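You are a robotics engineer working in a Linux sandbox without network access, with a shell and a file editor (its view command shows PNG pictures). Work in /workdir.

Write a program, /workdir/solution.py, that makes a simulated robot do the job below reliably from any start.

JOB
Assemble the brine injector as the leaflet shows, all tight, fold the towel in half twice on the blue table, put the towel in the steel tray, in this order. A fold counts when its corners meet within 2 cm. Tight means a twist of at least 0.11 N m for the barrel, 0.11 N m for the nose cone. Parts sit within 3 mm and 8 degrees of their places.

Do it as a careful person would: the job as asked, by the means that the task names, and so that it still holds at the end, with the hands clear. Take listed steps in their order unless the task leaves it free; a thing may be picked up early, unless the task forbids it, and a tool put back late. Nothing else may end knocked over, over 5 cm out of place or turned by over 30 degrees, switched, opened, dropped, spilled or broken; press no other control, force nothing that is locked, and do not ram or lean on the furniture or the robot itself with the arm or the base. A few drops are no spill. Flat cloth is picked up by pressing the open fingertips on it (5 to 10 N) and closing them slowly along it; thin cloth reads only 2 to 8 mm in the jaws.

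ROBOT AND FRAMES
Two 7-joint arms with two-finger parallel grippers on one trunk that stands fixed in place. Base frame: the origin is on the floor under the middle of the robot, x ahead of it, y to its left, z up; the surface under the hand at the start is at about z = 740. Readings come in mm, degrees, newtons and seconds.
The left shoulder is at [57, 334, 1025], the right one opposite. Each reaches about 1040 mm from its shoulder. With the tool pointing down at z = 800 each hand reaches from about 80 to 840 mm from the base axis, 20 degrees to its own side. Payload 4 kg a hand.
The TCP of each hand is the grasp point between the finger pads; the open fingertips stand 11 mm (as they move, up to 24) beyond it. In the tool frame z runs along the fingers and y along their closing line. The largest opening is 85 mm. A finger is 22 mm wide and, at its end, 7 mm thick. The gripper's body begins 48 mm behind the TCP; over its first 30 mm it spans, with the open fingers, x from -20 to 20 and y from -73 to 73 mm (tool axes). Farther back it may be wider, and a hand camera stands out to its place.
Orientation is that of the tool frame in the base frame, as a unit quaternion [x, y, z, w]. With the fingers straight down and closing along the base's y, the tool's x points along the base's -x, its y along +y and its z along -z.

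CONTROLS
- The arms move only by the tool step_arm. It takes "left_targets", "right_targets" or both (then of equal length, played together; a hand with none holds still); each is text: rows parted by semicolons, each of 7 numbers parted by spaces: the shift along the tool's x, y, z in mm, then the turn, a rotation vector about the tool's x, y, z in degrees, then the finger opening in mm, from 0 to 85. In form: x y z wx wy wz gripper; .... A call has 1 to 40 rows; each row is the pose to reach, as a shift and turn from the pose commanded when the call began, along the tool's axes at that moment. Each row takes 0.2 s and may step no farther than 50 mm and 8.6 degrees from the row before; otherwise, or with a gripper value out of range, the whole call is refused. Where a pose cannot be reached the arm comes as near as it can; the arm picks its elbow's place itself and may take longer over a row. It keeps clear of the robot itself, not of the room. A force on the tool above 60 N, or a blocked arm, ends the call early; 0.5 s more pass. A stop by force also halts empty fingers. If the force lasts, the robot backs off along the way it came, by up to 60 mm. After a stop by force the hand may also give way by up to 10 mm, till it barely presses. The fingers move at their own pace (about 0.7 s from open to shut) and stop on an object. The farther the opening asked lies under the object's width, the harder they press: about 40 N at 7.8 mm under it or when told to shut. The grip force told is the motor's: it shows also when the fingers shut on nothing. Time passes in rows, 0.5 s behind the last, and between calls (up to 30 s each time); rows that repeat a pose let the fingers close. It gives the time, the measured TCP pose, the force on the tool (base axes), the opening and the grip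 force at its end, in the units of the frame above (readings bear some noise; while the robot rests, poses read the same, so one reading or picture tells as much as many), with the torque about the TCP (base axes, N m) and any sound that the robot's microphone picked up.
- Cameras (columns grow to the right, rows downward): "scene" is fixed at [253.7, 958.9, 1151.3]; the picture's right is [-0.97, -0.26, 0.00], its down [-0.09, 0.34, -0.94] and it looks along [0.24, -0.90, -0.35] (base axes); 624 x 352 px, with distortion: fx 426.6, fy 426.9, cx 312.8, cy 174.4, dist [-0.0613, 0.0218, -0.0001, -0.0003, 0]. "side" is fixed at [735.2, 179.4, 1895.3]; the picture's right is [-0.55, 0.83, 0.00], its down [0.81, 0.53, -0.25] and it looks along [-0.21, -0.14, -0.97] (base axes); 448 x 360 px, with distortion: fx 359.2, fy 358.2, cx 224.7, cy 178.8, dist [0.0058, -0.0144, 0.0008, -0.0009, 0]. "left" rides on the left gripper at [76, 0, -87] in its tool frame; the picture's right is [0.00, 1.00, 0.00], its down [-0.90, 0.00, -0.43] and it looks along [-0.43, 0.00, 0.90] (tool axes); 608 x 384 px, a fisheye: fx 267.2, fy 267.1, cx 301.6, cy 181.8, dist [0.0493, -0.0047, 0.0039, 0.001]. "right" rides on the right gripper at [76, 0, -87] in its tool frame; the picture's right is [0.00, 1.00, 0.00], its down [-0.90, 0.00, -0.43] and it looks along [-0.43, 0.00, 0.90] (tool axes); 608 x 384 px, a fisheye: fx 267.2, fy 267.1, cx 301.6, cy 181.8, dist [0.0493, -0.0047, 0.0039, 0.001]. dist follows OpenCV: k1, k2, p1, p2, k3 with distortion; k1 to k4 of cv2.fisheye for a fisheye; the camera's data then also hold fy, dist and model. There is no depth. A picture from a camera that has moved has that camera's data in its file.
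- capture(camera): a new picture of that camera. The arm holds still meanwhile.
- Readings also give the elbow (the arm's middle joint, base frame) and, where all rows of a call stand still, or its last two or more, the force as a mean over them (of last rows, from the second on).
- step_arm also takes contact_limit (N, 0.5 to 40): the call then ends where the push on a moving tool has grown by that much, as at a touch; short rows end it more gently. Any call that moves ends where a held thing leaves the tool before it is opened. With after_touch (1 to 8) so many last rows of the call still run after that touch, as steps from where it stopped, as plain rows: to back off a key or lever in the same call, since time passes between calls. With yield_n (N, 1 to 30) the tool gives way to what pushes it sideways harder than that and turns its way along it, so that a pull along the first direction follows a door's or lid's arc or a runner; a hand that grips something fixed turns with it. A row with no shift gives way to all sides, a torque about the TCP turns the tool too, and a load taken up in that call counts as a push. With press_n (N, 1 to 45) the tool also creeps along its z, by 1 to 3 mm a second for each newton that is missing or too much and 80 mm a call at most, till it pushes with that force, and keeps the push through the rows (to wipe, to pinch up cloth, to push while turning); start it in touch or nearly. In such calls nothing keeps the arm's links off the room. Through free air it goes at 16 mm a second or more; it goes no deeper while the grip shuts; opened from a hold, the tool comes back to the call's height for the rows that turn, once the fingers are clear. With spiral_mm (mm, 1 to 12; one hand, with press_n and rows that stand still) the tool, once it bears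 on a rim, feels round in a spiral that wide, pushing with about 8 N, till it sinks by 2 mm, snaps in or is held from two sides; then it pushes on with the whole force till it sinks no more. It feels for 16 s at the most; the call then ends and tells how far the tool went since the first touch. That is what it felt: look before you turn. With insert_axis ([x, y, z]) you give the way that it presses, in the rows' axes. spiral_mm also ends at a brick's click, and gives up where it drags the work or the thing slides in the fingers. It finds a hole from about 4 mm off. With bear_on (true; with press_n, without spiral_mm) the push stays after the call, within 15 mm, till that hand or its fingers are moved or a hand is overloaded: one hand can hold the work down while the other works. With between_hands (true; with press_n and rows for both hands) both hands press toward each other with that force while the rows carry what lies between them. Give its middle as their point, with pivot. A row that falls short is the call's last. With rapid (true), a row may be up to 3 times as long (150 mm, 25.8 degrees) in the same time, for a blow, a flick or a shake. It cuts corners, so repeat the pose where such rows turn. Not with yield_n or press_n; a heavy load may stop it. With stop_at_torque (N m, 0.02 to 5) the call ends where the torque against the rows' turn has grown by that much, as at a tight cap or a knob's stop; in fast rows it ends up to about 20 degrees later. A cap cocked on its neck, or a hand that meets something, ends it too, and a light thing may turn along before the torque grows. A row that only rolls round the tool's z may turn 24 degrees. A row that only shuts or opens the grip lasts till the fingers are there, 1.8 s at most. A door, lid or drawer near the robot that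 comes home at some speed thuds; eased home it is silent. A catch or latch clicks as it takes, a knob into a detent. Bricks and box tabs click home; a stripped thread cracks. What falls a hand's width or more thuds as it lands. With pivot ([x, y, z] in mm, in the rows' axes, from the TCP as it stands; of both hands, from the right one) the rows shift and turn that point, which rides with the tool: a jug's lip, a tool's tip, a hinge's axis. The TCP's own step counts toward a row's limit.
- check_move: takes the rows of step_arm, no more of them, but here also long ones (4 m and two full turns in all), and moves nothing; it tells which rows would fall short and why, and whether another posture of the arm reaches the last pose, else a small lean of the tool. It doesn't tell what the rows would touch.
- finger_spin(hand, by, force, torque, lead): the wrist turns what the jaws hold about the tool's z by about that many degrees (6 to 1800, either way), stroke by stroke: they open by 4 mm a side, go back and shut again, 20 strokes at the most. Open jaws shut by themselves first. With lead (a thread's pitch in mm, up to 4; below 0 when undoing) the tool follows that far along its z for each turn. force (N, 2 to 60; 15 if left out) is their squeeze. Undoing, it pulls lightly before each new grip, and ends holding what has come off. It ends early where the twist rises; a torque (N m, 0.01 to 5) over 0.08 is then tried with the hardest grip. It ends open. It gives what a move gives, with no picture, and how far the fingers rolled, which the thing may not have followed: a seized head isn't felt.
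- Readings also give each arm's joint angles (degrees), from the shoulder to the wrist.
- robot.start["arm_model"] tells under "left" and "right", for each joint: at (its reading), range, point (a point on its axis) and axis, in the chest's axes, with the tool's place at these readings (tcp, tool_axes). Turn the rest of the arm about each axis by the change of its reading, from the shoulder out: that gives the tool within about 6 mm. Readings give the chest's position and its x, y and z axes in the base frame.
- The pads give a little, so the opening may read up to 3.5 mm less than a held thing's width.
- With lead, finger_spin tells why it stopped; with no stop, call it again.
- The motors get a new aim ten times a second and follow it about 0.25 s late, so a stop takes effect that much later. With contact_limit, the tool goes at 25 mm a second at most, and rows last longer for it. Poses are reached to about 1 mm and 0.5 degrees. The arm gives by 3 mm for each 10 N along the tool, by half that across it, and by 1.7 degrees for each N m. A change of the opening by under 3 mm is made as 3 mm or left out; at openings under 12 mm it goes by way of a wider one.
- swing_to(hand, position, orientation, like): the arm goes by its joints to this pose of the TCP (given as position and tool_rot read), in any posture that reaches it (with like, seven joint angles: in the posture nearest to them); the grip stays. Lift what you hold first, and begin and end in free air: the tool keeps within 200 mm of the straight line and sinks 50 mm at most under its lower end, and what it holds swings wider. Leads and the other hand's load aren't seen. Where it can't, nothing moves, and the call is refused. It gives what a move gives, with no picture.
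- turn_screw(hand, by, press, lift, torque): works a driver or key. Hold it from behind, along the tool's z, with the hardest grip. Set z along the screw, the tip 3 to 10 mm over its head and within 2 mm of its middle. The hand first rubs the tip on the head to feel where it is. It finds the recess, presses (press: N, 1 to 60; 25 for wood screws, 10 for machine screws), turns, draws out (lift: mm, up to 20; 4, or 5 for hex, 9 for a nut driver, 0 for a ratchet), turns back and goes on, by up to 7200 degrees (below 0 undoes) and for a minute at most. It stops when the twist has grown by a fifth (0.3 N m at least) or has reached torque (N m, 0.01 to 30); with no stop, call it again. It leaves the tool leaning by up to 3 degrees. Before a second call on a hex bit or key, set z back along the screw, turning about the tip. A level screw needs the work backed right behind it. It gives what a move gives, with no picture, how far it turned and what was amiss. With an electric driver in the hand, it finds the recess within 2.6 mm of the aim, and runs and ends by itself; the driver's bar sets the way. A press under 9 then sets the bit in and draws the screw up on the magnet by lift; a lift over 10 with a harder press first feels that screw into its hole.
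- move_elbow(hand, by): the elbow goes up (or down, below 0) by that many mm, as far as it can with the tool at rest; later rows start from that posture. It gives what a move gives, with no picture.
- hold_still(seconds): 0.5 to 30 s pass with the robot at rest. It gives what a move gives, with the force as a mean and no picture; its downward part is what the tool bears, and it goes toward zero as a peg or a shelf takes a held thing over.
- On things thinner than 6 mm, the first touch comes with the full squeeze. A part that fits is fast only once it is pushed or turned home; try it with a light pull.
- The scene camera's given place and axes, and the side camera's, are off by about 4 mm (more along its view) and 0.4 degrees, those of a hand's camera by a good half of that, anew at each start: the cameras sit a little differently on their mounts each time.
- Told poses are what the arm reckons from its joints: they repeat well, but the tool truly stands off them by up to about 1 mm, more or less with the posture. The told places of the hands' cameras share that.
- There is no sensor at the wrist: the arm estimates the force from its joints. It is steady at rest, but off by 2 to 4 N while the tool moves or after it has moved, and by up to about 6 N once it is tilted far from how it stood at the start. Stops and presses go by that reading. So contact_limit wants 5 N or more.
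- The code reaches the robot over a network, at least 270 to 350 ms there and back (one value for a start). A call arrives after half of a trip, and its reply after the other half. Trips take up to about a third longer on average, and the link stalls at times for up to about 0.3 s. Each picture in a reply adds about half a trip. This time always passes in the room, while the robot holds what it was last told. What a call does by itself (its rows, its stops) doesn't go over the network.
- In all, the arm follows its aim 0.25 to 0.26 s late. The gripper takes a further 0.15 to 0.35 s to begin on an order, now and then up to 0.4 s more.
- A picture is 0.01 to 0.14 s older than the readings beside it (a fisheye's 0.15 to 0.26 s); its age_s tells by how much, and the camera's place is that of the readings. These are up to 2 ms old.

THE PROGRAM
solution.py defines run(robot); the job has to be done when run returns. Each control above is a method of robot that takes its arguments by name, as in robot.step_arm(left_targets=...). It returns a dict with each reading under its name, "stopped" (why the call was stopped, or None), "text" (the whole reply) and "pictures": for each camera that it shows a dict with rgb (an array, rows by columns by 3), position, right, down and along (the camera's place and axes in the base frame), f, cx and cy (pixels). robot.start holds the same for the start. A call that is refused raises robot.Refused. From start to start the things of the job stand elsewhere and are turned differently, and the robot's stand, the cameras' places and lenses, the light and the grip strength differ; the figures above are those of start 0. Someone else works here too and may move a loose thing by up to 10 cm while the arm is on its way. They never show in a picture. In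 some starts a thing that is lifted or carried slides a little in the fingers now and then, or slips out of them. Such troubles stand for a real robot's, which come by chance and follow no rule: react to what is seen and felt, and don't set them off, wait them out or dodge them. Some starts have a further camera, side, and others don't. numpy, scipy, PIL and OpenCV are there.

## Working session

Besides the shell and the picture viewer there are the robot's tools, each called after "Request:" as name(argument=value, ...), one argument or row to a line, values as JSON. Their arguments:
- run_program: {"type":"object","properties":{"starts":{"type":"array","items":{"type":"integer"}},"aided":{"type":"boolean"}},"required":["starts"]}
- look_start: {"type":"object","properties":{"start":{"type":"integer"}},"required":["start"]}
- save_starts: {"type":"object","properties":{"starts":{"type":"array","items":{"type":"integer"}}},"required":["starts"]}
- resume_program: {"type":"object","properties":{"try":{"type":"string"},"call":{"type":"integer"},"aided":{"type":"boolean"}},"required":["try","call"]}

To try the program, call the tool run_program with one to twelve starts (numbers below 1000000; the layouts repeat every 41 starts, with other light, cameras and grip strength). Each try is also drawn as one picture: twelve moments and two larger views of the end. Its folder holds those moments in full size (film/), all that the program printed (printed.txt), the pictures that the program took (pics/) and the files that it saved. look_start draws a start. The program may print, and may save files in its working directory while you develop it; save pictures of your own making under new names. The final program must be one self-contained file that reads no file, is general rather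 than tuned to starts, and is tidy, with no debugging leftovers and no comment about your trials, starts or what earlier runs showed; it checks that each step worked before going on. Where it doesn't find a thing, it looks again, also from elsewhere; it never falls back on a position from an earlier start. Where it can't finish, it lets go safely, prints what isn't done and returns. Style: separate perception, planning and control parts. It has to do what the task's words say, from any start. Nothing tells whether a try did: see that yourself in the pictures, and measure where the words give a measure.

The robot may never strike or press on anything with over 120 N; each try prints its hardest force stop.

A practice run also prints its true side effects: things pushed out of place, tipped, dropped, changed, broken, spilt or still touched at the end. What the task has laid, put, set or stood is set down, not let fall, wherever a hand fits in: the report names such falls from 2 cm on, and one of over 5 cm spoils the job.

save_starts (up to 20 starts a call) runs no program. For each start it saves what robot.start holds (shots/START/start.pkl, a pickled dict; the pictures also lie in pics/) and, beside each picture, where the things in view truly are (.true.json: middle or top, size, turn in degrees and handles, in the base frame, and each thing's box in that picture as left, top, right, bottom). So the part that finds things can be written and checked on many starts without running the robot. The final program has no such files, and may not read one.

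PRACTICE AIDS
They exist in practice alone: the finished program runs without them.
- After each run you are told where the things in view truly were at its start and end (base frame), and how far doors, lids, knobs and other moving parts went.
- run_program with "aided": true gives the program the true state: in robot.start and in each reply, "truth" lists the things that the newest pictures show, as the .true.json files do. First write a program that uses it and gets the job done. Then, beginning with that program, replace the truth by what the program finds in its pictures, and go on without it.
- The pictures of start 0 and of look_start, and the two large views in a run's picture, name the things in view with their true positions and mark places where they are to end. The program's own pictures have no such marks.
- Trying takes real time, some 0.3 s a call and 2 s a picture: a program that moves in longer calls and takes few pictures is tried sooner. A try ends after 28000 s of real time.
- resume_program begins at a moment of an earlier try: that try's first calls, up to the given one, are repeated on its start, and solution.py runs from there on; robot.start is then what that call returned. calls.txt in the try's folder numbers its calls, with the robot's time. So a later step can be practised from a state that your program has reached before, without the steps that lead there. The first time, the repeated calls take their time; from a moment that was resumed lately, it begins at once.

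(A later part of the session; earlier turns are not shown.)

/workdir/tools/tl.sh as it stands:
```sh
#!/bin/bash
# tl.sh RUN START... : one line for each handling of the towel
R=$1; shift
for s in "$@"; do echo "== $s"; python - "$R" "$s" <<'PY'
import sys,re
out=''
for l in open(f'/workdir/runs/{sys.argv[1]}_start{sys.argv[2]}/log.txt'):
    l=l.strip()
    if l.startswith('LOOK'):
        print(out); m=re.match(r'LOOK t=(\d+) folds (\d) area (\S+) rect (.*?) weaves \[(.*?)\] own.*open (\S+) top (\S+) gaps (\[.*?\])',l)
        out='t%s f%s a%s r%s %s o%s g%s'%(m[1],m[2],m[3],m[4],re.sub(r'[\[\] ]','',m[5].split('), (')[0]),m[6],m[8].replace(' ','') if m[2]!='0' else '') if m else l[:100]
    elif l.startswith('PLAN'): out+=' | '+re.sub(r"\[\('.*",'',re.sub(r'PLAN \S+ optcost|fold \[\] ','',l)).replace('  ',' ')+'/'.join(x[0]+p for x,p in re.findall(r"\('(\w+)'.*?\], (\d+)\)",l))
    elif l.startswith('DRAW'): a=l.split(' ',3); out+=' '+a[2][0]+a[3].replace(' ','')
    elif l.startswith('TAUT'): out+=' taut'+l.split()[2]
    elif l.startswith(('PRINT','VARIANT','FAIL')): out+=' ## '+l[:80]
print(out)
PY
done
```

```bash
cd /workdir && tools/tl.sh 014 5 7 12 16 19 11
```

```text
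== 5
 ## VARIANT (18, None, None, 20, 0.35)
t27 f0 a0.32 r199 180 0.87 (1,1,1,0.2,0.0,0.0,0.0 o0.3 g |  37.8 span 0 drop 403 lean 0 front -51 way 90 r0 T[2.9] T[2.9] T[2.9]
t72 f0 a0.53 r253 231 0.44 (3,1,3,0.1,0.0,0.2,0.0 o0.53 g |  35.4 span 0 drop 403 lean 0 front 72 way 90 r0 T[3.1] T[3.1] T[3.1]
t116 f0 a0.43 r282 186 0.66 (3,2,2,0.0,0.0,0.1,0.0 o0.48 g |  32.8 span -122 drop 309 lean 30 front 52 way 0 r14/l0 F[0.0,8.3]
t156 f0 a0.38 r259 175 0.54 (7,3,4,0.0,0.0,0.1,0.3 o0.46 g |  37.7 span -254 drop 309 lean 0 front 129 way 0 r0/l0 T[2.1,2.9] T[2.1,2.9] taut238 T[2.1,2.9] T[2.1,2.9]
t212 f0 a0.77 r328 249 0.64 (31,7,5,0.6,0.0,0.3,0.0 o0.78 g |  32.9 span -174 drop 309 lean 30 front 75 way 0 r14/l0 T[3.6,2.1] T[3.6,2.1] taut168 T[3.6,2.1] T[3.6,2.1]
t258 f0 a0.62 r294 235 0.74 (26,6,5,0.5,0.1,0.7,0.1) o0.6 g |  37.4 span 186 drop 281 lean 30 front -73 way 0 r0/l0 T[2.1,2.1] T[2.1,2.1] T[2.1,2.1]
t307 f0 a0.83 r339 269 0.82 (35,8,5,0.1,0.6,0.7,0.0) o0.84 g |  22.6 fold [350. 145.] span 312 drop 129 lean 0 front 2 way 30 r0/l26 T[2.3,2.3] T[2.3,2.3] T[2.3,2.3]
t347 f1 a0.51 r352 149 0.77 (15,5,3,0.0,0.5,0.7,0.6 o0.49 g[20,49,291,312,330,351] |  39.6 span 0 drop 403 lean 30 front 78 way 90 r0 T[2.1] T[2.1] T[2.1]
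t393 f0 a0.45 r247 238 0.28 (4,4,1,0.0,0.0,0.2,0.0 o0.49 g |  40.0 span -112 drop 309 lean 30 front 39 way 0 r26/l0 T[2.1,7.5] T[2.1,1.3] taut138 T[2.1,1.3] T[2.1,1.3]
t442 f0 a0.62 r310 210 0.55 (14,5,3,0.0,0.1,0.0,0.4 o0.61 g |  38.2 span 0 drop 403 lean 30 front 26 way 120 r0 T[1.6] F[0.0]
t498 f0 a0.29 r290 91 0.53 (1,1,1,0.0,0.0,0.0,0.0) o0.3 g ## PRINT At the towel: the hands can't get at the towel
t531 f0 a0.29 r291 82 0.55 (1,1,1,0.0,0.0,0.0,0.0) o0.3 g |  51.3 span 0 drop 403 lean 0 front 67 way 90 r0 T[2.9] T[2.3] ## PRINT time up
== 7
 ## VARIANT (18, None, 0.25, 0, 0.35)
t32 f0 a0.33 r206 178 0.74  o0.31 g |  38.5 span 0 drop 403 lean 0 front -48 way -60 l0 T[2.2] T[2.2] T[2.2]
t77 f0 a0.65 r314 216 0.58 (29,7,5,0.0,0.8,0.9,0.1) o0.63 g |  26.1 span 263 drop 253 lean 0 front -87 way 0 r14/l0 T[2.2,2.2] T[2.2,2.2] T[2.2,2.2]
t119 f0 a0.93 r355 269 1.00 (40,8,5,0.2,0.8,1.0,0.0) o0.87 g |  10.3 fold [350. 145.] span 312 drop 129 lean 0 front 2 way 0 r0/l0 T[2.2,2.2] T[2.2,2.2] T[2.2,2.2]
t153 f1 a0.53 r362 153 1.00 (24,8,3,0.1,0.4,1.0,1.0) o0.51 g[6,8,354,355,356,357] |  1.5 fold [145. 175.] span 108 drop 140 lean 0 front -90 way -90 l26/r14 T[4.4,4.1] T[4.4,4.1] T[4.4,4.1]
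t196 f2 a0.30 r185 172 0.98 (9,3,3,0.0,0.4,0.0,0.4) o0.27 g[7,15,20,22,33,37] |  34.3 span -155 drop 309 lean 0 front -49 way 0 r26/l0 T[2.2,3.7] T[2.2,3.3] taut135 T[2.2,3.3] T[2.2,3.3]
t255 f0 a0.65 r336 239 0.57 (22,8,5,0.4,0.2,0.9,0.0 o0.61 g |  21.4 span 302 drop 247 lean 0 front -54 way 0 r0/l0 T[2.2,2.2] T[2.2,2.2] T[2.2,2.2]
t291 f0 a0.93 r357 269 1.00 (40,8,5,0.4,0.5,1.0,0.0) o0.89 g |  11.2 fold [350. 145.] span 312 drop 129 lean 0 front 0 way 0 r0/l0 T[2.2,2.2] T[2.2,2.2] T[2.2,2.2]
t328 f1 a0.53 r363 152 1.00 (24,8,3,0.1,0.4,1.0,1.0) o0.51 g[6,10,348,350,354,356] |  1.8 fold [145. 175.] span 108 drop 140 lean 0 front -89 way -90 l26/r14 T[4.4,4.1] T[4.4,4.1] T[4.4,4.1]
t371 f2 a0.29 r184 171 0.97 (9,3,3,0.0,0.5,0.0,0.4) o0.27 g[8,19,20,22,35,39] |  39.7 span -155 drop 309 lean 0 front -49 way 0 r26/l0 F[0.0,5.2]
t412 f0 a0.29 r186 169 0.95 (9,3,3,0.0,0.1,0.0,0.4) o0.27 g |  45.4 span 0 drop 403 lean 30 front -136 way -60 l14 T[8.5] T[5.2] T[5.2]
t450 f0 a0.30 r191 184 0.83 (9,3,3,0.1,0.2,0.4,0.0) o0.28 g |  37.6 span 0 drop 403 lean 30 front 15 way -60 l14 T[3.3] T[3.3] T[3.3]
t495 f0 a0.44 r333 146 0.73 (5,5,1,0.0,0.0,0.0,0.0 o0.41 g |  29.1 span -280 drop 309 lean 0 front 38 way 0 r0/l0 F[0.0,3.0]
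t524 f0 a0.47 r334 150 0.85 (14,7,2,0.2,0.0,0.2,0.1) o0.45 g |  36.8 span 218 drop 312 lean 30 front 16 way 0 r0/l0 T[3.3,4.1] T[3.3,4.1] T[3.3,4.1] ## PRINT time up
== 12
 ## VARIANT (22, None, 0.5, 0, 0.35)
t27 f0 a0.27 r199 161 0.58  o0.25 g |  31.3 span 0 drop 403 lean 0 front -34 way 90 r0 T[2.9] T[3.2] T[3.2]
t77 f0 a0.49 r281 235 0.51 (9,3,4,0.0,0.1,0.4,0.0 o0.46 g |  36.3 span 0 drop 403 lean 0 front 112 way 90 r0 T[2.9] T[2.9] T[2.9]
t124 f0 a0.42 r229 170 0.51 (5,2,4,0.0,0.2,0.1,0.1 o0.38 g |  27.1 span -173 drop 309 lean 30 front 31 way 0 r0/l14 T[2.4,3.2] T[2.4,3.2] taut188 T[2.4,3.2] T[2.4,3.2]
t185 f0 a0.74 r292 268 0.82 (29,5,7,1.0,0.0,0.7,0.4 o0.69 g |  19.4 span 245 drop 308 lean 30 front 9 way 0 r0/l0 T[2.4,2.4] T[2.4,2.4] T[2.4,2.4]
t229 f0 a0.94 r325 297 0.96 (42,7,7,0.9,0.0,0.7,0.9) o0.89 g |  -1.4 fold [290. 175.] span 245 drop 159 lean 0 front 0 way 0 r0/l0 T[1.9,2.4] T[1.9,2.4] T[2.4,2.4]
t265 f1 a0.54 r303 183 1.00 (20,3,7,0.9,0.0,0.3,0.4) o0.5 g[4,44,255,257,296,297] |  1.4 fold [175. 145.] span 130 drop 110 lean 0 front 89 way 60 r0/l14 T[4.0,4.0] T[4.0,4.0] T[4.5,4.0]
t307 f2 a0.29 r188 166 0.95 (9,3,3,0.5,0.0,0.4,0.0) o0.27 g[4,25,26,39,63,63] |  23.3 span -150 drop 309 lean 0 front 93 way 0 r14/l0 T[7.7,2.4] T[4.8,2.4] taut133 T[4.5,2.4] T[4.5,2.4]
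t360 f0 a0.24 r191 133 0.72 (4,3,2,0.0,0.0,0.0,0.0) o0.23 g |  29.6 span -110 drop 309 lean 30 front -45 way 0 r0/l14 F[0.8,2.9]
t397 f0 a0.23 r158 153 0.69 (6,4,2,0.1,0.1,0.2,0.0) o0.23 g |  31.2 span -121 drop 309 lean 0 front -47 way 0 r26/l0 T[1.6,2.4] T[1.6,2.4] taut145 T[1.6,2.4] T[1.6,2.4]
t462 f0 a0.63 r253 251 0.71 (16,5,6,0.0,0.0,0.3,0.0) o0.6 g |  34.1 span 210 drop 241 lean 0 front -109 way -90 l0/r0 T[1.9,1.9] T[1.9,1.9] T[1.9,1.9]
t510 f0 a0.54 r288 195 0.95 (26,4,7,0.9,1.0,0.3,0.2) o0.51 g |  18.4 span 245 drop 308 lean 30 front -91 way -90 l0/r0 F[2.4,0.0]
t541 f0 a0.54 r299 189 0.94 (26,4,7,0.9,1.0,0.3,0.3) o0.51 g |  22.7 span 245 drop 308 lean 30 front -92 way 0 r0/l0 ## PRINT time up
== 16
 ## VARIANT (18, 0.5, 0.5, 0, 0.35)
t32 f0 a0.36 r227 164 0.66 (1,1,1,0.0,0.0,0.2,0.0 o0.34 g |  23.7 span -187 drop 309 lean 30 front 56 way 0 r0/l0 T[2.4,2.9] T[2.4,2.9] taut319 T[2.4,2.9] T[2.4,2.9]
t78 f0 a0.48 r89 76 0.15 (19,6,5,0.6,0.0,0.4,0.0) o0.48 g |  29.2 span -203 drop 309 lean 30 front 48 way 0 r0/l0 F[0.0,1.2]
t106 f0 a0.48 r149 96 0.12 (21,6,6,0.9,0.0,0.4,0.1) o0.49 g |  38.4 span 225 drop 265 lean 30 front 143 way 90 l0/r0 T[8.8,2.9] T[7.9,2.9] T[7.9,2.9]
t153 f0 a0.78 r309 279 0.85 (33,7,6,0.9,0.0,0.9,0.0 o0.8 g |  24.5 span 263 drop 253 lean 0 front -90 way 0 r0/l14 T[2.4,1.9] T[2.4,2.4] T[2.4,2.4]
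t195 f0 a0.97 r353 285 0.90 (56,8,7,1.0,0.9,1.0,0.1) o0.97 g |  1.1 fold [350. 145.] span 312 drop 129 lean 0 front -1 way 0 r0/l0 F[2.4,0.0]
t223 f0 a0.96 r355 280 0.94 (54,8,7,1.0,0.8,1.0,0.1) o0.96 g |  6.7 fold [290. 175.] span 253 drop 159 lean 0 front -89 way -90 r0/l0 F[2.4,0.0]
t267 f0 a0.87 r318 279 0.88 (36,7,7,0.2,1.0,0.7,0.0 o0.86 g |  26.2 span -234 drop 309 lean 55 front 97 way 90 l14/r14 T[2.4,2.9] T[2.4,2.9] taut223 T[2.4,2.9] T[2.4,2.9]
t317 f0 a0.88 r325 285 0.82 (44,8,7,0.9,0.2,0.0,1.0) o0.89 g |  17.8 fold [290. 175.] span 253 drop 159 lean 0 front 83 way 90 r0/l0 T[2.4,2.4] T[2.4,2.4] T[2.4,2.4]
t361 f1 a0.53 r300 182 1.00 (21,3,7,0.0,1.0,0.4,0.4) o0.5 g[9,20,287,287,292,292] |  1.6 fold [175. 145.] span 138 drop 110 lean 0 front -0 way -30 r0/l14 T[4.8,4.3] T[4.8,4.3] T[4.8,4.3]
t405 f2 a0.28 r191 155 0.98 (10,4,3,0.5,0.2,0.6,0.2) o0.27 g[4,20,24,24,36,38] |  34.4 span -148 drop 309 lean 30 front -63 way 0 r0/l14 T[2.9,3.6] T[2.9,3.6] taut147 T[2.9,3.6] T[2.4,3.6]
t460 f0 a0.18 r143 123 0.74 (2,2,1,0.0,0.0,0.0,0.0) o0.26 g |  47.1 span 0 drop 403 lean 30 front -169 way -90 l0 T[4.3] T[4.0] T[4.0]
t506 f0 a0.44 r293 152 0.81 (17,3,7,0.1,0.4,0.2,0.3) o0.42 g |  31.1 span 245 drop 271 lean 30 front -5 way 0 r0/l0 T[2.4,2.4] T[2.4,2.4] T[2.4,2.4]
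t547 f0 a0.83 r295 287 0.98 (42,6,7,1.0,0.2,0.7,0.7) o0.79 g |  25.9 span -226 drop 309 lean 30 front 91 way 0 r0/l0 ## PRINT time up
== 19
 ## VARIANT (18, 0.5, 0.0, 0, 0.35)
t32 f0 a0.28 r184 166 0.51  o0.26 g |  33.6 span 0 drop 403 lean 0 front 109 way 0 l14 T[2.1] T[2.1] T[2.1]
t77 f0 a0.45 r308 157 0.52 (14,6,3,0.4,0.0,0.0,0.4) o0.45 g |  36.4 span 0 drop 403 lean 0 front 112 way 0 l14 T[2.1] T[1.5] T[1.5]
t123 f0 a0.51 r302 190 0.37 (21,7,5,0.4,0.0,0.1,0.8) o0.5 g |  35.8 span 225 drop 265 lean 0 front -66 way 0 r14/l0 F[2.1,0.0]
t156 f0 a0.52 r315 171 0.37 (21,7,5,0.5,0.0,0.1,0.7) o0.51 g |  39.7 span 0 drop 403 lean 0 front -32 way 0 r26 T[2.5] T[2.5] T[2.5]
t222 f0 a0.43 r381 88 0.55 (3,2,2,0.0,0.0,0.1,0.0 o0.42 g |  35.6 span 0 drop 403 lean 0 front 174 way 0 l14 T[1.1] F[0.0] ## FAIL Traceback (most recent call last): ## PRINT FAIL <run_path>.Failure: the towel is not to be found
== 11
 ## VARIANT (18, 0.25, 0.5, 0, 0.35)
t27 f0 a0.28 r192 175 0.67 (1,1,1,0.0,0.2,0.2,0.0) o0.26 g |  34.0 span 0 drop 403 lean 0 front 110 way -60 r14 T[2.8] T[2.4] T[2.4]
t71 f0 a0.53 r316 155 0.37 (8,3,4,0.1,0.0,0.3,0.0 o0.5 g |  22.8 span -281 drop 309 lean 0 front 9 way 0 r14/l0 T[2.8,2.0] T[2.4,1.6] taut264 T[2.4,1.6] T[2.4,1.6]
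t119 f0 a0.96 r358 289 0.87 (53,8,7,0.9,0.8,0.9,0.3) o0.95 g |  6.7 fold [350. 145.] span 312 drop 129 lean 0 front 1 way 0 r0/l0 T[2.4,2.4] T[2.4,2.4] T[2.4,2.4]
t156 f1 a0.50 r364 152 0.87 (22,8,3,0.5,0.2,0.9,1.0) o0.49 g[10,17,332,335,345,348] |  16.9 span 302 drop 247 lean 0 front -1 way 0 r0/l0 T[6.0,4.4] T[6.0,4.4] T[6.0,4.4]
t200 f0 a0.51 r360 148 1.00 (24,8,3,0.5,0.4,1.0,0.9) o0.49 g |  16.9 span 302 drop 247 lean 0 front 0 way 0 r0/l0 T[6.0,4.4] T[6.0,4.4] T[6.0,4.4]
t245 f0 a0.51 r360 149 0.96 (24,8,3,0.5,0.4,1.0,1.0) o0.49 g |  16.9 span 302 drop 247 lean 0 front 0 way 0 r0/l0 T[4.4,4.8] T[4.0,4.8] T[4.0,4.8]
t289 f0 a0.51 r360 147 0.99 (24,8,3,0.5,0.4,1.0,1.0) o0.49 g |  16.9 span 302 drop 247 lean 0 front 1 way 0 r0/l0 T[4.4,4.4] T[4.4,4.4] T[4.0,4.4]
t332 f0 a0.51 r361 147 0.99 (24,8,3,0.5,0.4,1.0,1.0) o0.48 g |  17.1 span 302 drop 247 lean 0 front 1 way 0 r0/l0 T[4.8,4.8] T[4.8,4.8] T[4.8,4.8]
t375 f0 a0.50 r359 146 1.00 (24,8,3,0.4,0.5,1.0,1.0) o0.47 g |  17.1 span 302 drop 247 lean 0 front 0 way 0 r0/l0 T[9.6,4.0] T[9.6,4.0] T[9.6,4.0]
t415 f0 a0.51 r359 147 1.00 (24,8,3,0.4,0.5,1.0,1.0) o0.48 g |  19.0 span 302 drop 247 lean 0 front 0 way 0 r0/l0 T[4.4,4.0] T[4.4,4.0] T[4.4,4.0]
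t454 f0 a0.51 r361 145 1.00 (24,8,3,0.5,0.2,1.0,1.0) o0.49 g |  17.1 span 302 drop 247 lean 0 front -0 way 0 r0/l0 T[4.0,4.0] T[4.0,4.0] T[4.0,4.0]
t494 f0 a0.49 r359 142 1.00 (24,8,3,0.5,0.4,1.0,1.0) o0.47 g |  18.2 span 302 drop 247 lean 30 front -0 way 0 r0/l0 T[6.0,4.0] T[5.6,3.6] T[4.0,3.6]
t537 f0 a0.49 r359 140 1.00 (24,8,3,0.5,0.4,1.0,1.0) o0.47 g |  18.4 span 302 drop 247 lean 30 front -0 way 0 r0/l0 T[4.0,4.0] T[4.0,4.0] ## PRINT time up
```

```bash
cd /workdir && ls; ls exp; cat tmp/tv4.py; cat src/g_towel.py
```

```text
__pycache__
bak
exp
pics
runs
shots
solution.py
src
start0
tmp
tools
base0.py
dbg.py
e1.py
e10.py
e11.py
e2.py
e3.py
e4.py
e5.py
e6.py
e7.py
e8.py
e9.py
which.py
import sys; sys.path.insert(0,'tools')
from common import *
ims=[]; size=int(os.environ.get('S',390)); cols=int(os.environ.get('C',4)); half=int(os.environ.get('H',215))
for a in sys.argv[1:]:
    run,s,n=a.split(':'); fs=files(int(run),int(s),'inspect*')
    for f in [fs[int(i)] for i in n.split(',')]:
        v=loadv(f); t=v.truth['towel']; c=np.array(t['centre']); k=size/(2*half)
        im=np.ascontiguousarray(gam(rectify(v,vec(c[0]+half,c[1]+half,742),-Y,-X,2*half,2*half,k),0.9)[:size,:size,::-1])
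        q=lambda p:(int((c[1]+half-p[1])*k),int((c[0]+half-p[0])*k))
        for i,p in enumerate(t['own_corners']):
            pp=v.on_level(v.project(np.array(p,float)),742); cv2.circle(im,q(pp),4,(0,0,0),1); cv2.putText(im,'%s%d'%('ABCD'[i],p[2]-740),(q(pp)[0]+5,q(pp)[1]-4),0,0.45,(0,0,0))
        ims.append(label(im,'%s:%s %s'%(run,s,os.path.basename(f)[:4])))
sheet(ims,cols)


# ---------------------------------------------------------------------------
# Perception: the towel
# ---------------------------------------------------------------------------

TOWEL, STRIPES = vec(350, 290), np.array([9, 8])
CELL = TOWEL / STRIPES


def squares_of(crossings, red_at):
    """The squares of the check, as indices of four crossings anticlockwise."""
    links = {i: [] for i in range(len(crossings))}
    for i, j in spatial.cKDTree(crossings).query_pairs(49):
        if norm(crossings[i] - crossings[j]) > 24 and red_at(np.linspace(crossings[i], crossings[j], 9)[None]).min() > 0.45:
            links[i].append(j)
            links[j].append(i)
    squares = []
    for a, near in links.items():
        for b, d in itertools.permutations(near, 2):
            for c in set(links[b]) & set(links[d]) - {a}:
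                p, q, r, s = crossings[[a, b, c, d]]
                if np.cross(q - p, s - p)[2] > 0.8 * norm(q - p) * norm(s - p) and norm(p + r - q - s) < 9:
                    squares.append((a, b, c, d))
    return squares


def patches_of(squares):
    """Group squares that share sides. Each patch gives its crossings' indices, and its squares, by complex place."""
    beside, patches = {square[:2]: square for square in squares}, []
    while beside:
        a, b = next(iter(beside))
        nodes, cells, sides = {0j: a, 1 + 0j: b}, set(), [(0j, 1 + 0j)]
        for p, q in sides:
            square = beside.pop((nodes[p], nodes[q]), ())
            places = (p, q, q + 1j * (q - p), p + 1j * (q - p))
            if square and all(nodes[place] == i if place in nodes else i not in nodes.values() for place, i in zip(places, square)):
                nodes.update(zip(places, square))
                cells.add(sum(places) / 4)
                for k in range(4):
                    beside.pop((square[k - 1], square[k]), None)
                    sides.append((places[k], places[k - 1]))
        patches.append((nodes, cells))
    return sorted(patches, key=lambda patch: -len(patch[1]))


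class Weave:
    """A patch of the towel that lies open. Places count stripes from the patch's first, along the towel's length and width."""

    def __init__(self, outline, crossings, nodes, cells):
        self.points = crossings[list(nodes.values())]
        places, cells = (np.array([(z.real, z.imag) for z in group]) for group in (nodes, cells))
        self.places, self.cells = places - places.min(0), cells - places.min(0)
        pitches = [np.percentile([norm(crossings[nodes[z + step]] - crossings[i]) for z, i in nodes.items() if z + step in nodes], 65)
                   for step in (1, 1j)]
        if np.argmax(pitches + 99 * (self.places.max(0) >= STRIPES[1])):
            self.places, self.cells = self.places[:, ::-1], self.cells[:, ::-1]
        self.last = self.places.max(0)
        self.hems = np.array([[self.hem_share(outline, axis, end) for end in (0, 1)] for axis in (0, 1)])

    def frame(self, place):
        """Rows: the point at a place, and the steps from there to the next stripes."""
        offsets = self.places - place
        weights = np.exp(-0.5 * (offsets ** 2).sum(1, keepdims=True) / 0.8) + 1e-3
        return np.linalg.lstsq(weights * np.pad(offsets, ((0, 0), (1, 0)), constant_values=1), weights * self.points, rcond=None)[0]

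    def hem_share(self, outline, axis, end):
        """Along how much of its whole length the first or last stripe has the cloth's edge half a square beyond it."""
        frames = np.array([self.frame(place) for place in self.places[self.places[:, axis] == end * self.last[axis]]])
        probes = frames[:, None, 0] + (2 * end - 1) * vec(0.28, 0.72, 1.0)[:, None] * frames[:, None, 1 + axis]
        cloth = outline.value("cloth", probes) > 0.5
        return (cloth[:, 0] & ~cloth[:, 1:].any(1) & outline.in_view(probes)[:, 1]).sum() / STRIPES[1 - axis]

    def strips(self, axis):
        """Each row of squares that runs along an axis, as its place across and its first and last stripe."""
        rows = [self.cells[self.cells[:, 1 - axis] == across, axis] for across in np.arange(0.5, self.last[1 - axis])]
        return [(across + 0.5, row.min() - 0.5, row.max() + 0.5) for across, row in enumerate(rows)]


class Outline:
    """The towel in one view, laid on the table's plane: its edge, run through anticlockwise, and its open patches."""

    STEP = 1.5

    def __init__(self, view, things, centre, reach=330.0):
        self.view, self.level = view, TABLE_Z + 2
        self.points, self.weaves, self.area = np.zeros((0, 3)), [], 0.0
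        grid = np.stack(np.meshgrid(*[np.arange(-reach, reach, self.STEP)] * 2, [0], indexing="ij"), -1)[:, :, 0]
        grid += vec(*centre[:2], self.level)
        others = [body for name, body in things.items() if name not in ("table", "table top", "towel", "tray")]
        self.open = np.float32(view.without(*others).open_to_view & ~view.silhouette(others, 1))
        self.top = things["table top"]
        stripes, white = self.value("stripe", grid), self.value("white", grid)
        before_tray = sample(np.float32(view.silhouette([things["tray"]], 5)), view.project(grid)) > 0
        cloth = np.where(before_tray, cv2.morphologyEx(stripes, cv2.MORPH_CLOSE, disc(18)),
                         cv2.GaussianBlur(self.value("cloth", grid), (0, 0), 1.0)) > 0.5
        cloth = cv2.morphologyEx(np.uint8(cloth & self.in_view(grid)), cv2.MORPH_OPEN, disc(2))
        count, labels = cv2.connectedComponents(cloth)
        striped = ndimage.sum(np.minimum(*(cv2.blur(layer, (17, 17)) for layer in (stripes, white))), labels, range(count))
        if count < 2 or striped[1:].max() < 150:
            return
        towel = labels == 1 + striped[1:].argmax()
        contour = max(cv2.findContours(np.uint8(towel), cv2.RETR_EXTERNAL, cv2.CHAIN_APPROX_NONE)[0], key=len)
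        self.area = cv2.contourArea(contour) * self.STEP ** 2
        self.trace(grid[contour[:, 0, 1], contour[:, 0, 0]])
        blurred = cv2.GaussianBlur(stripes, (0, 0), 3.2)
        crossings = grid[ndimage.binary_dilation(towel, disc(3)) & (blurred == ndimage.maximum_filter(blurred, 11)) & (blurred > 0.45)]
        patches = patches_of(squares_of(crossings, functools.partial(self.value, "stripe")))
        self.weaves = [Weave(self, crossings, *patch) for patch in patches[:3]]

    def value(self, colour, points):
        return sample(self.view.likeness(colour), self.view.project(points))

    def in_view(self, points):
        on_top = (np.abs(self.top.pose.inverse() @ points) < TABLE_TOP.vertices.max(0) - [5, 5, -99]).all(-1)
        return on_top & (sample(self.open, self.view.project(points)) > 0.9)

    def trace(self, ring):
        """Lay evenly spaced points on the edge of the cloth."""
        ring = ring[::-1] if np.cross(ring, np.roll(ring, -1, 0))[:, 2].sum() < 0 else ring
        for settle in (True, False):
            ring = ndimage.gaussian_filter1d(ring, 1.5, axis=0, mode="wrap")
            run = np.append(0, np.cumsum(np.linalg.norm(np.roll(ring, -1, 0) - ring, axis=1)))
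            ring = np.stack([np.interp(np.arange(0, run[-1], self.STEP), run, np.append(k, k[0])) for k in ring.T], 1)
            self.normals = np.cross(units(ndimage.gaussian_filter1d(ring, 3, axis=0, order=1, mode="wrap")), Z)
            if settle:
                inside = self.value("cloth", ring[:, None] + self.normals[:, None] * np.linspace(-3.5, 3.5, 15)[:, None])
                ring = ring + self.normals * (7.5 * inside.mean(1) - 3.75)[:, None]
        self.points = ring
        self.free = self.in_view(ring[:, None] + 7 * self.normals[:, None])[:, 0]

    def corners(self):
        """Bends of the edge that may be the towel's own corners, best first: (the chance of that, point, inward direction)."""
        local, found = lattice(*[np.arange(4.0, 38, 2)] * 2), []
        patterns = np.exp(-0.5 * (np.abs(local - lattice(*[(17, 20, 23)] * 2)[:, None]).min(-1) / 4.5) ** 2)
        patterns = units(patterns - patterns.mean(1, keepdims=True))
        for i in np.flatnonzero(self.free)[::2]:
            sides = self.points[(i + np.outer((1, -1), range(4, 22))) % len(self.points)]
            ways, (first, second) = units(sides[:, 9:].mean(1) - sides[:, :9].mean(1)), sides.mean(1)
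            if np.cross(*ways)[2] > 0.7:
                vertex = first + ways[0] * np.cross(second - first, ways[1])[2] / np.cross(*ways)[2]
                red = self.value("stripe", (vertex + local @ ways)[None])[0]
                likeness = (patterns @ unit(red - red.mean())).max() - norm(vertex - self.points[i]) / 40
                found.append((np.interp(likeness, (-1, 0.5, 0.65, 0.85, 1), (0, 0.2, 0.68, 0.96, 1)), self.points[i], unit(ways.sum(0))))
        found.sort(key=lambda corner: -corner[0])
        return [corner for k, corner in enumerate(found) if all(norm(corner[1] - better[1]) > 25 for better in found[:k])]

    def rectangle(self):
        """The rectangle that fits best: its pose (x along it), its length and width, and the outline's share on it."""
        yaw = np.angle(((self.normals[:, 0] + 1j * self.normals[:, 1]) ** 4).sum(), deg=True) / 4
        ways = np.array([heading(yaw + 90 * i) for i in range(4)])
        reaches = np.array([np.median(self.points[np.argsort(self.normals @ way)[-len(self.points) // 7:]] @ way) for way in ways])
        sizes, middle = reaches[:2] + reaches[2:], (reaches[:2] - reaches[2:]) / 2 @ ways[:2]
        share = (np.abs((self.points @ ways.T - reaches).max(1)) < 10).mean()
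        return on_table(*middle[:2], yaw + 90 * sizes.argmax()), sizes.max(), sizes.min(), share

    def shows_fold(self, spine, depth, rucked=0.0):
        """Whether this is the outline of a towel that is neatly folded to these sizes, bar some depth that is rucked up."""
        pose, length, width, share = self.rectangle()
        corners = pose @ (lattice((-0.5, 0.5), (-0.5, 0.5), [0]) * (length, width, 0))
        blunt = spatial.distance.cdist(corners[:, :2], self.points[:, :2]).min(1).max()
        misfits = np.abs(np.sort(lattice([spine], depth - np.linspace(0, rucked, 5))) + 7 - (width, length)).max(1)
        return misfits.min() < 14 and share > 0.8 and blunt < 17 + rucked / 3

    def share_in(self, tray):
        return (np.abs(tray.pose.inverse() @ self.points) < TRAY.vertices.max(0) + 3).all(1).mean()

    def body(self, height):
        (x, y), sizes, yaw = cv2.minAreaRect(np.float32(self.points[:, :2]))
        return Body(Shape(Box(vec(*sizes, 0) / -2, vec(*sizes, 2 * height) / 2)), on_table(x, y, yaw))

    def likeness_near(self, point, view):
        """How well a later view agrees with this one round a point (1 at best), or None where it shows too little."""
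        spots = vec(*point[:2], self.level) + lattice(*[np.arange(-51, 52, 3.0)] * 2, [0])[None]
        seen = self.in_view(spots) & (sample(np.float32(view.open_to_view), view.project(spots)) > 0.9)
        if seen.sum() < 150:
            return None

        def pattern(view, spots):
            layers = np.array([sample(view.likeness(colour), view.project(spots))[seen] for colour in ("stripe", "cloth")])
            return unit((layers - layers.mean(1, keepdims=True)).ravel())

        before = pattern(self.view, spots)
        return max(before @ pattern(view, spots + shift) for shift in lattice(*[(-6, -3, 0, 3, 6)] * 2, [0]))
```

```bash
cd /workdir; rm -f tmp/a.png; S=400 C=4 H=170 python tmp/tv4.py 14:2:3,4,5 14:7:3 14:4:4,5,6 14:7:4 14:8:4,5,6 14:16:8 14:22:3,4,5 14:16:9
```

```text
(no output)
```

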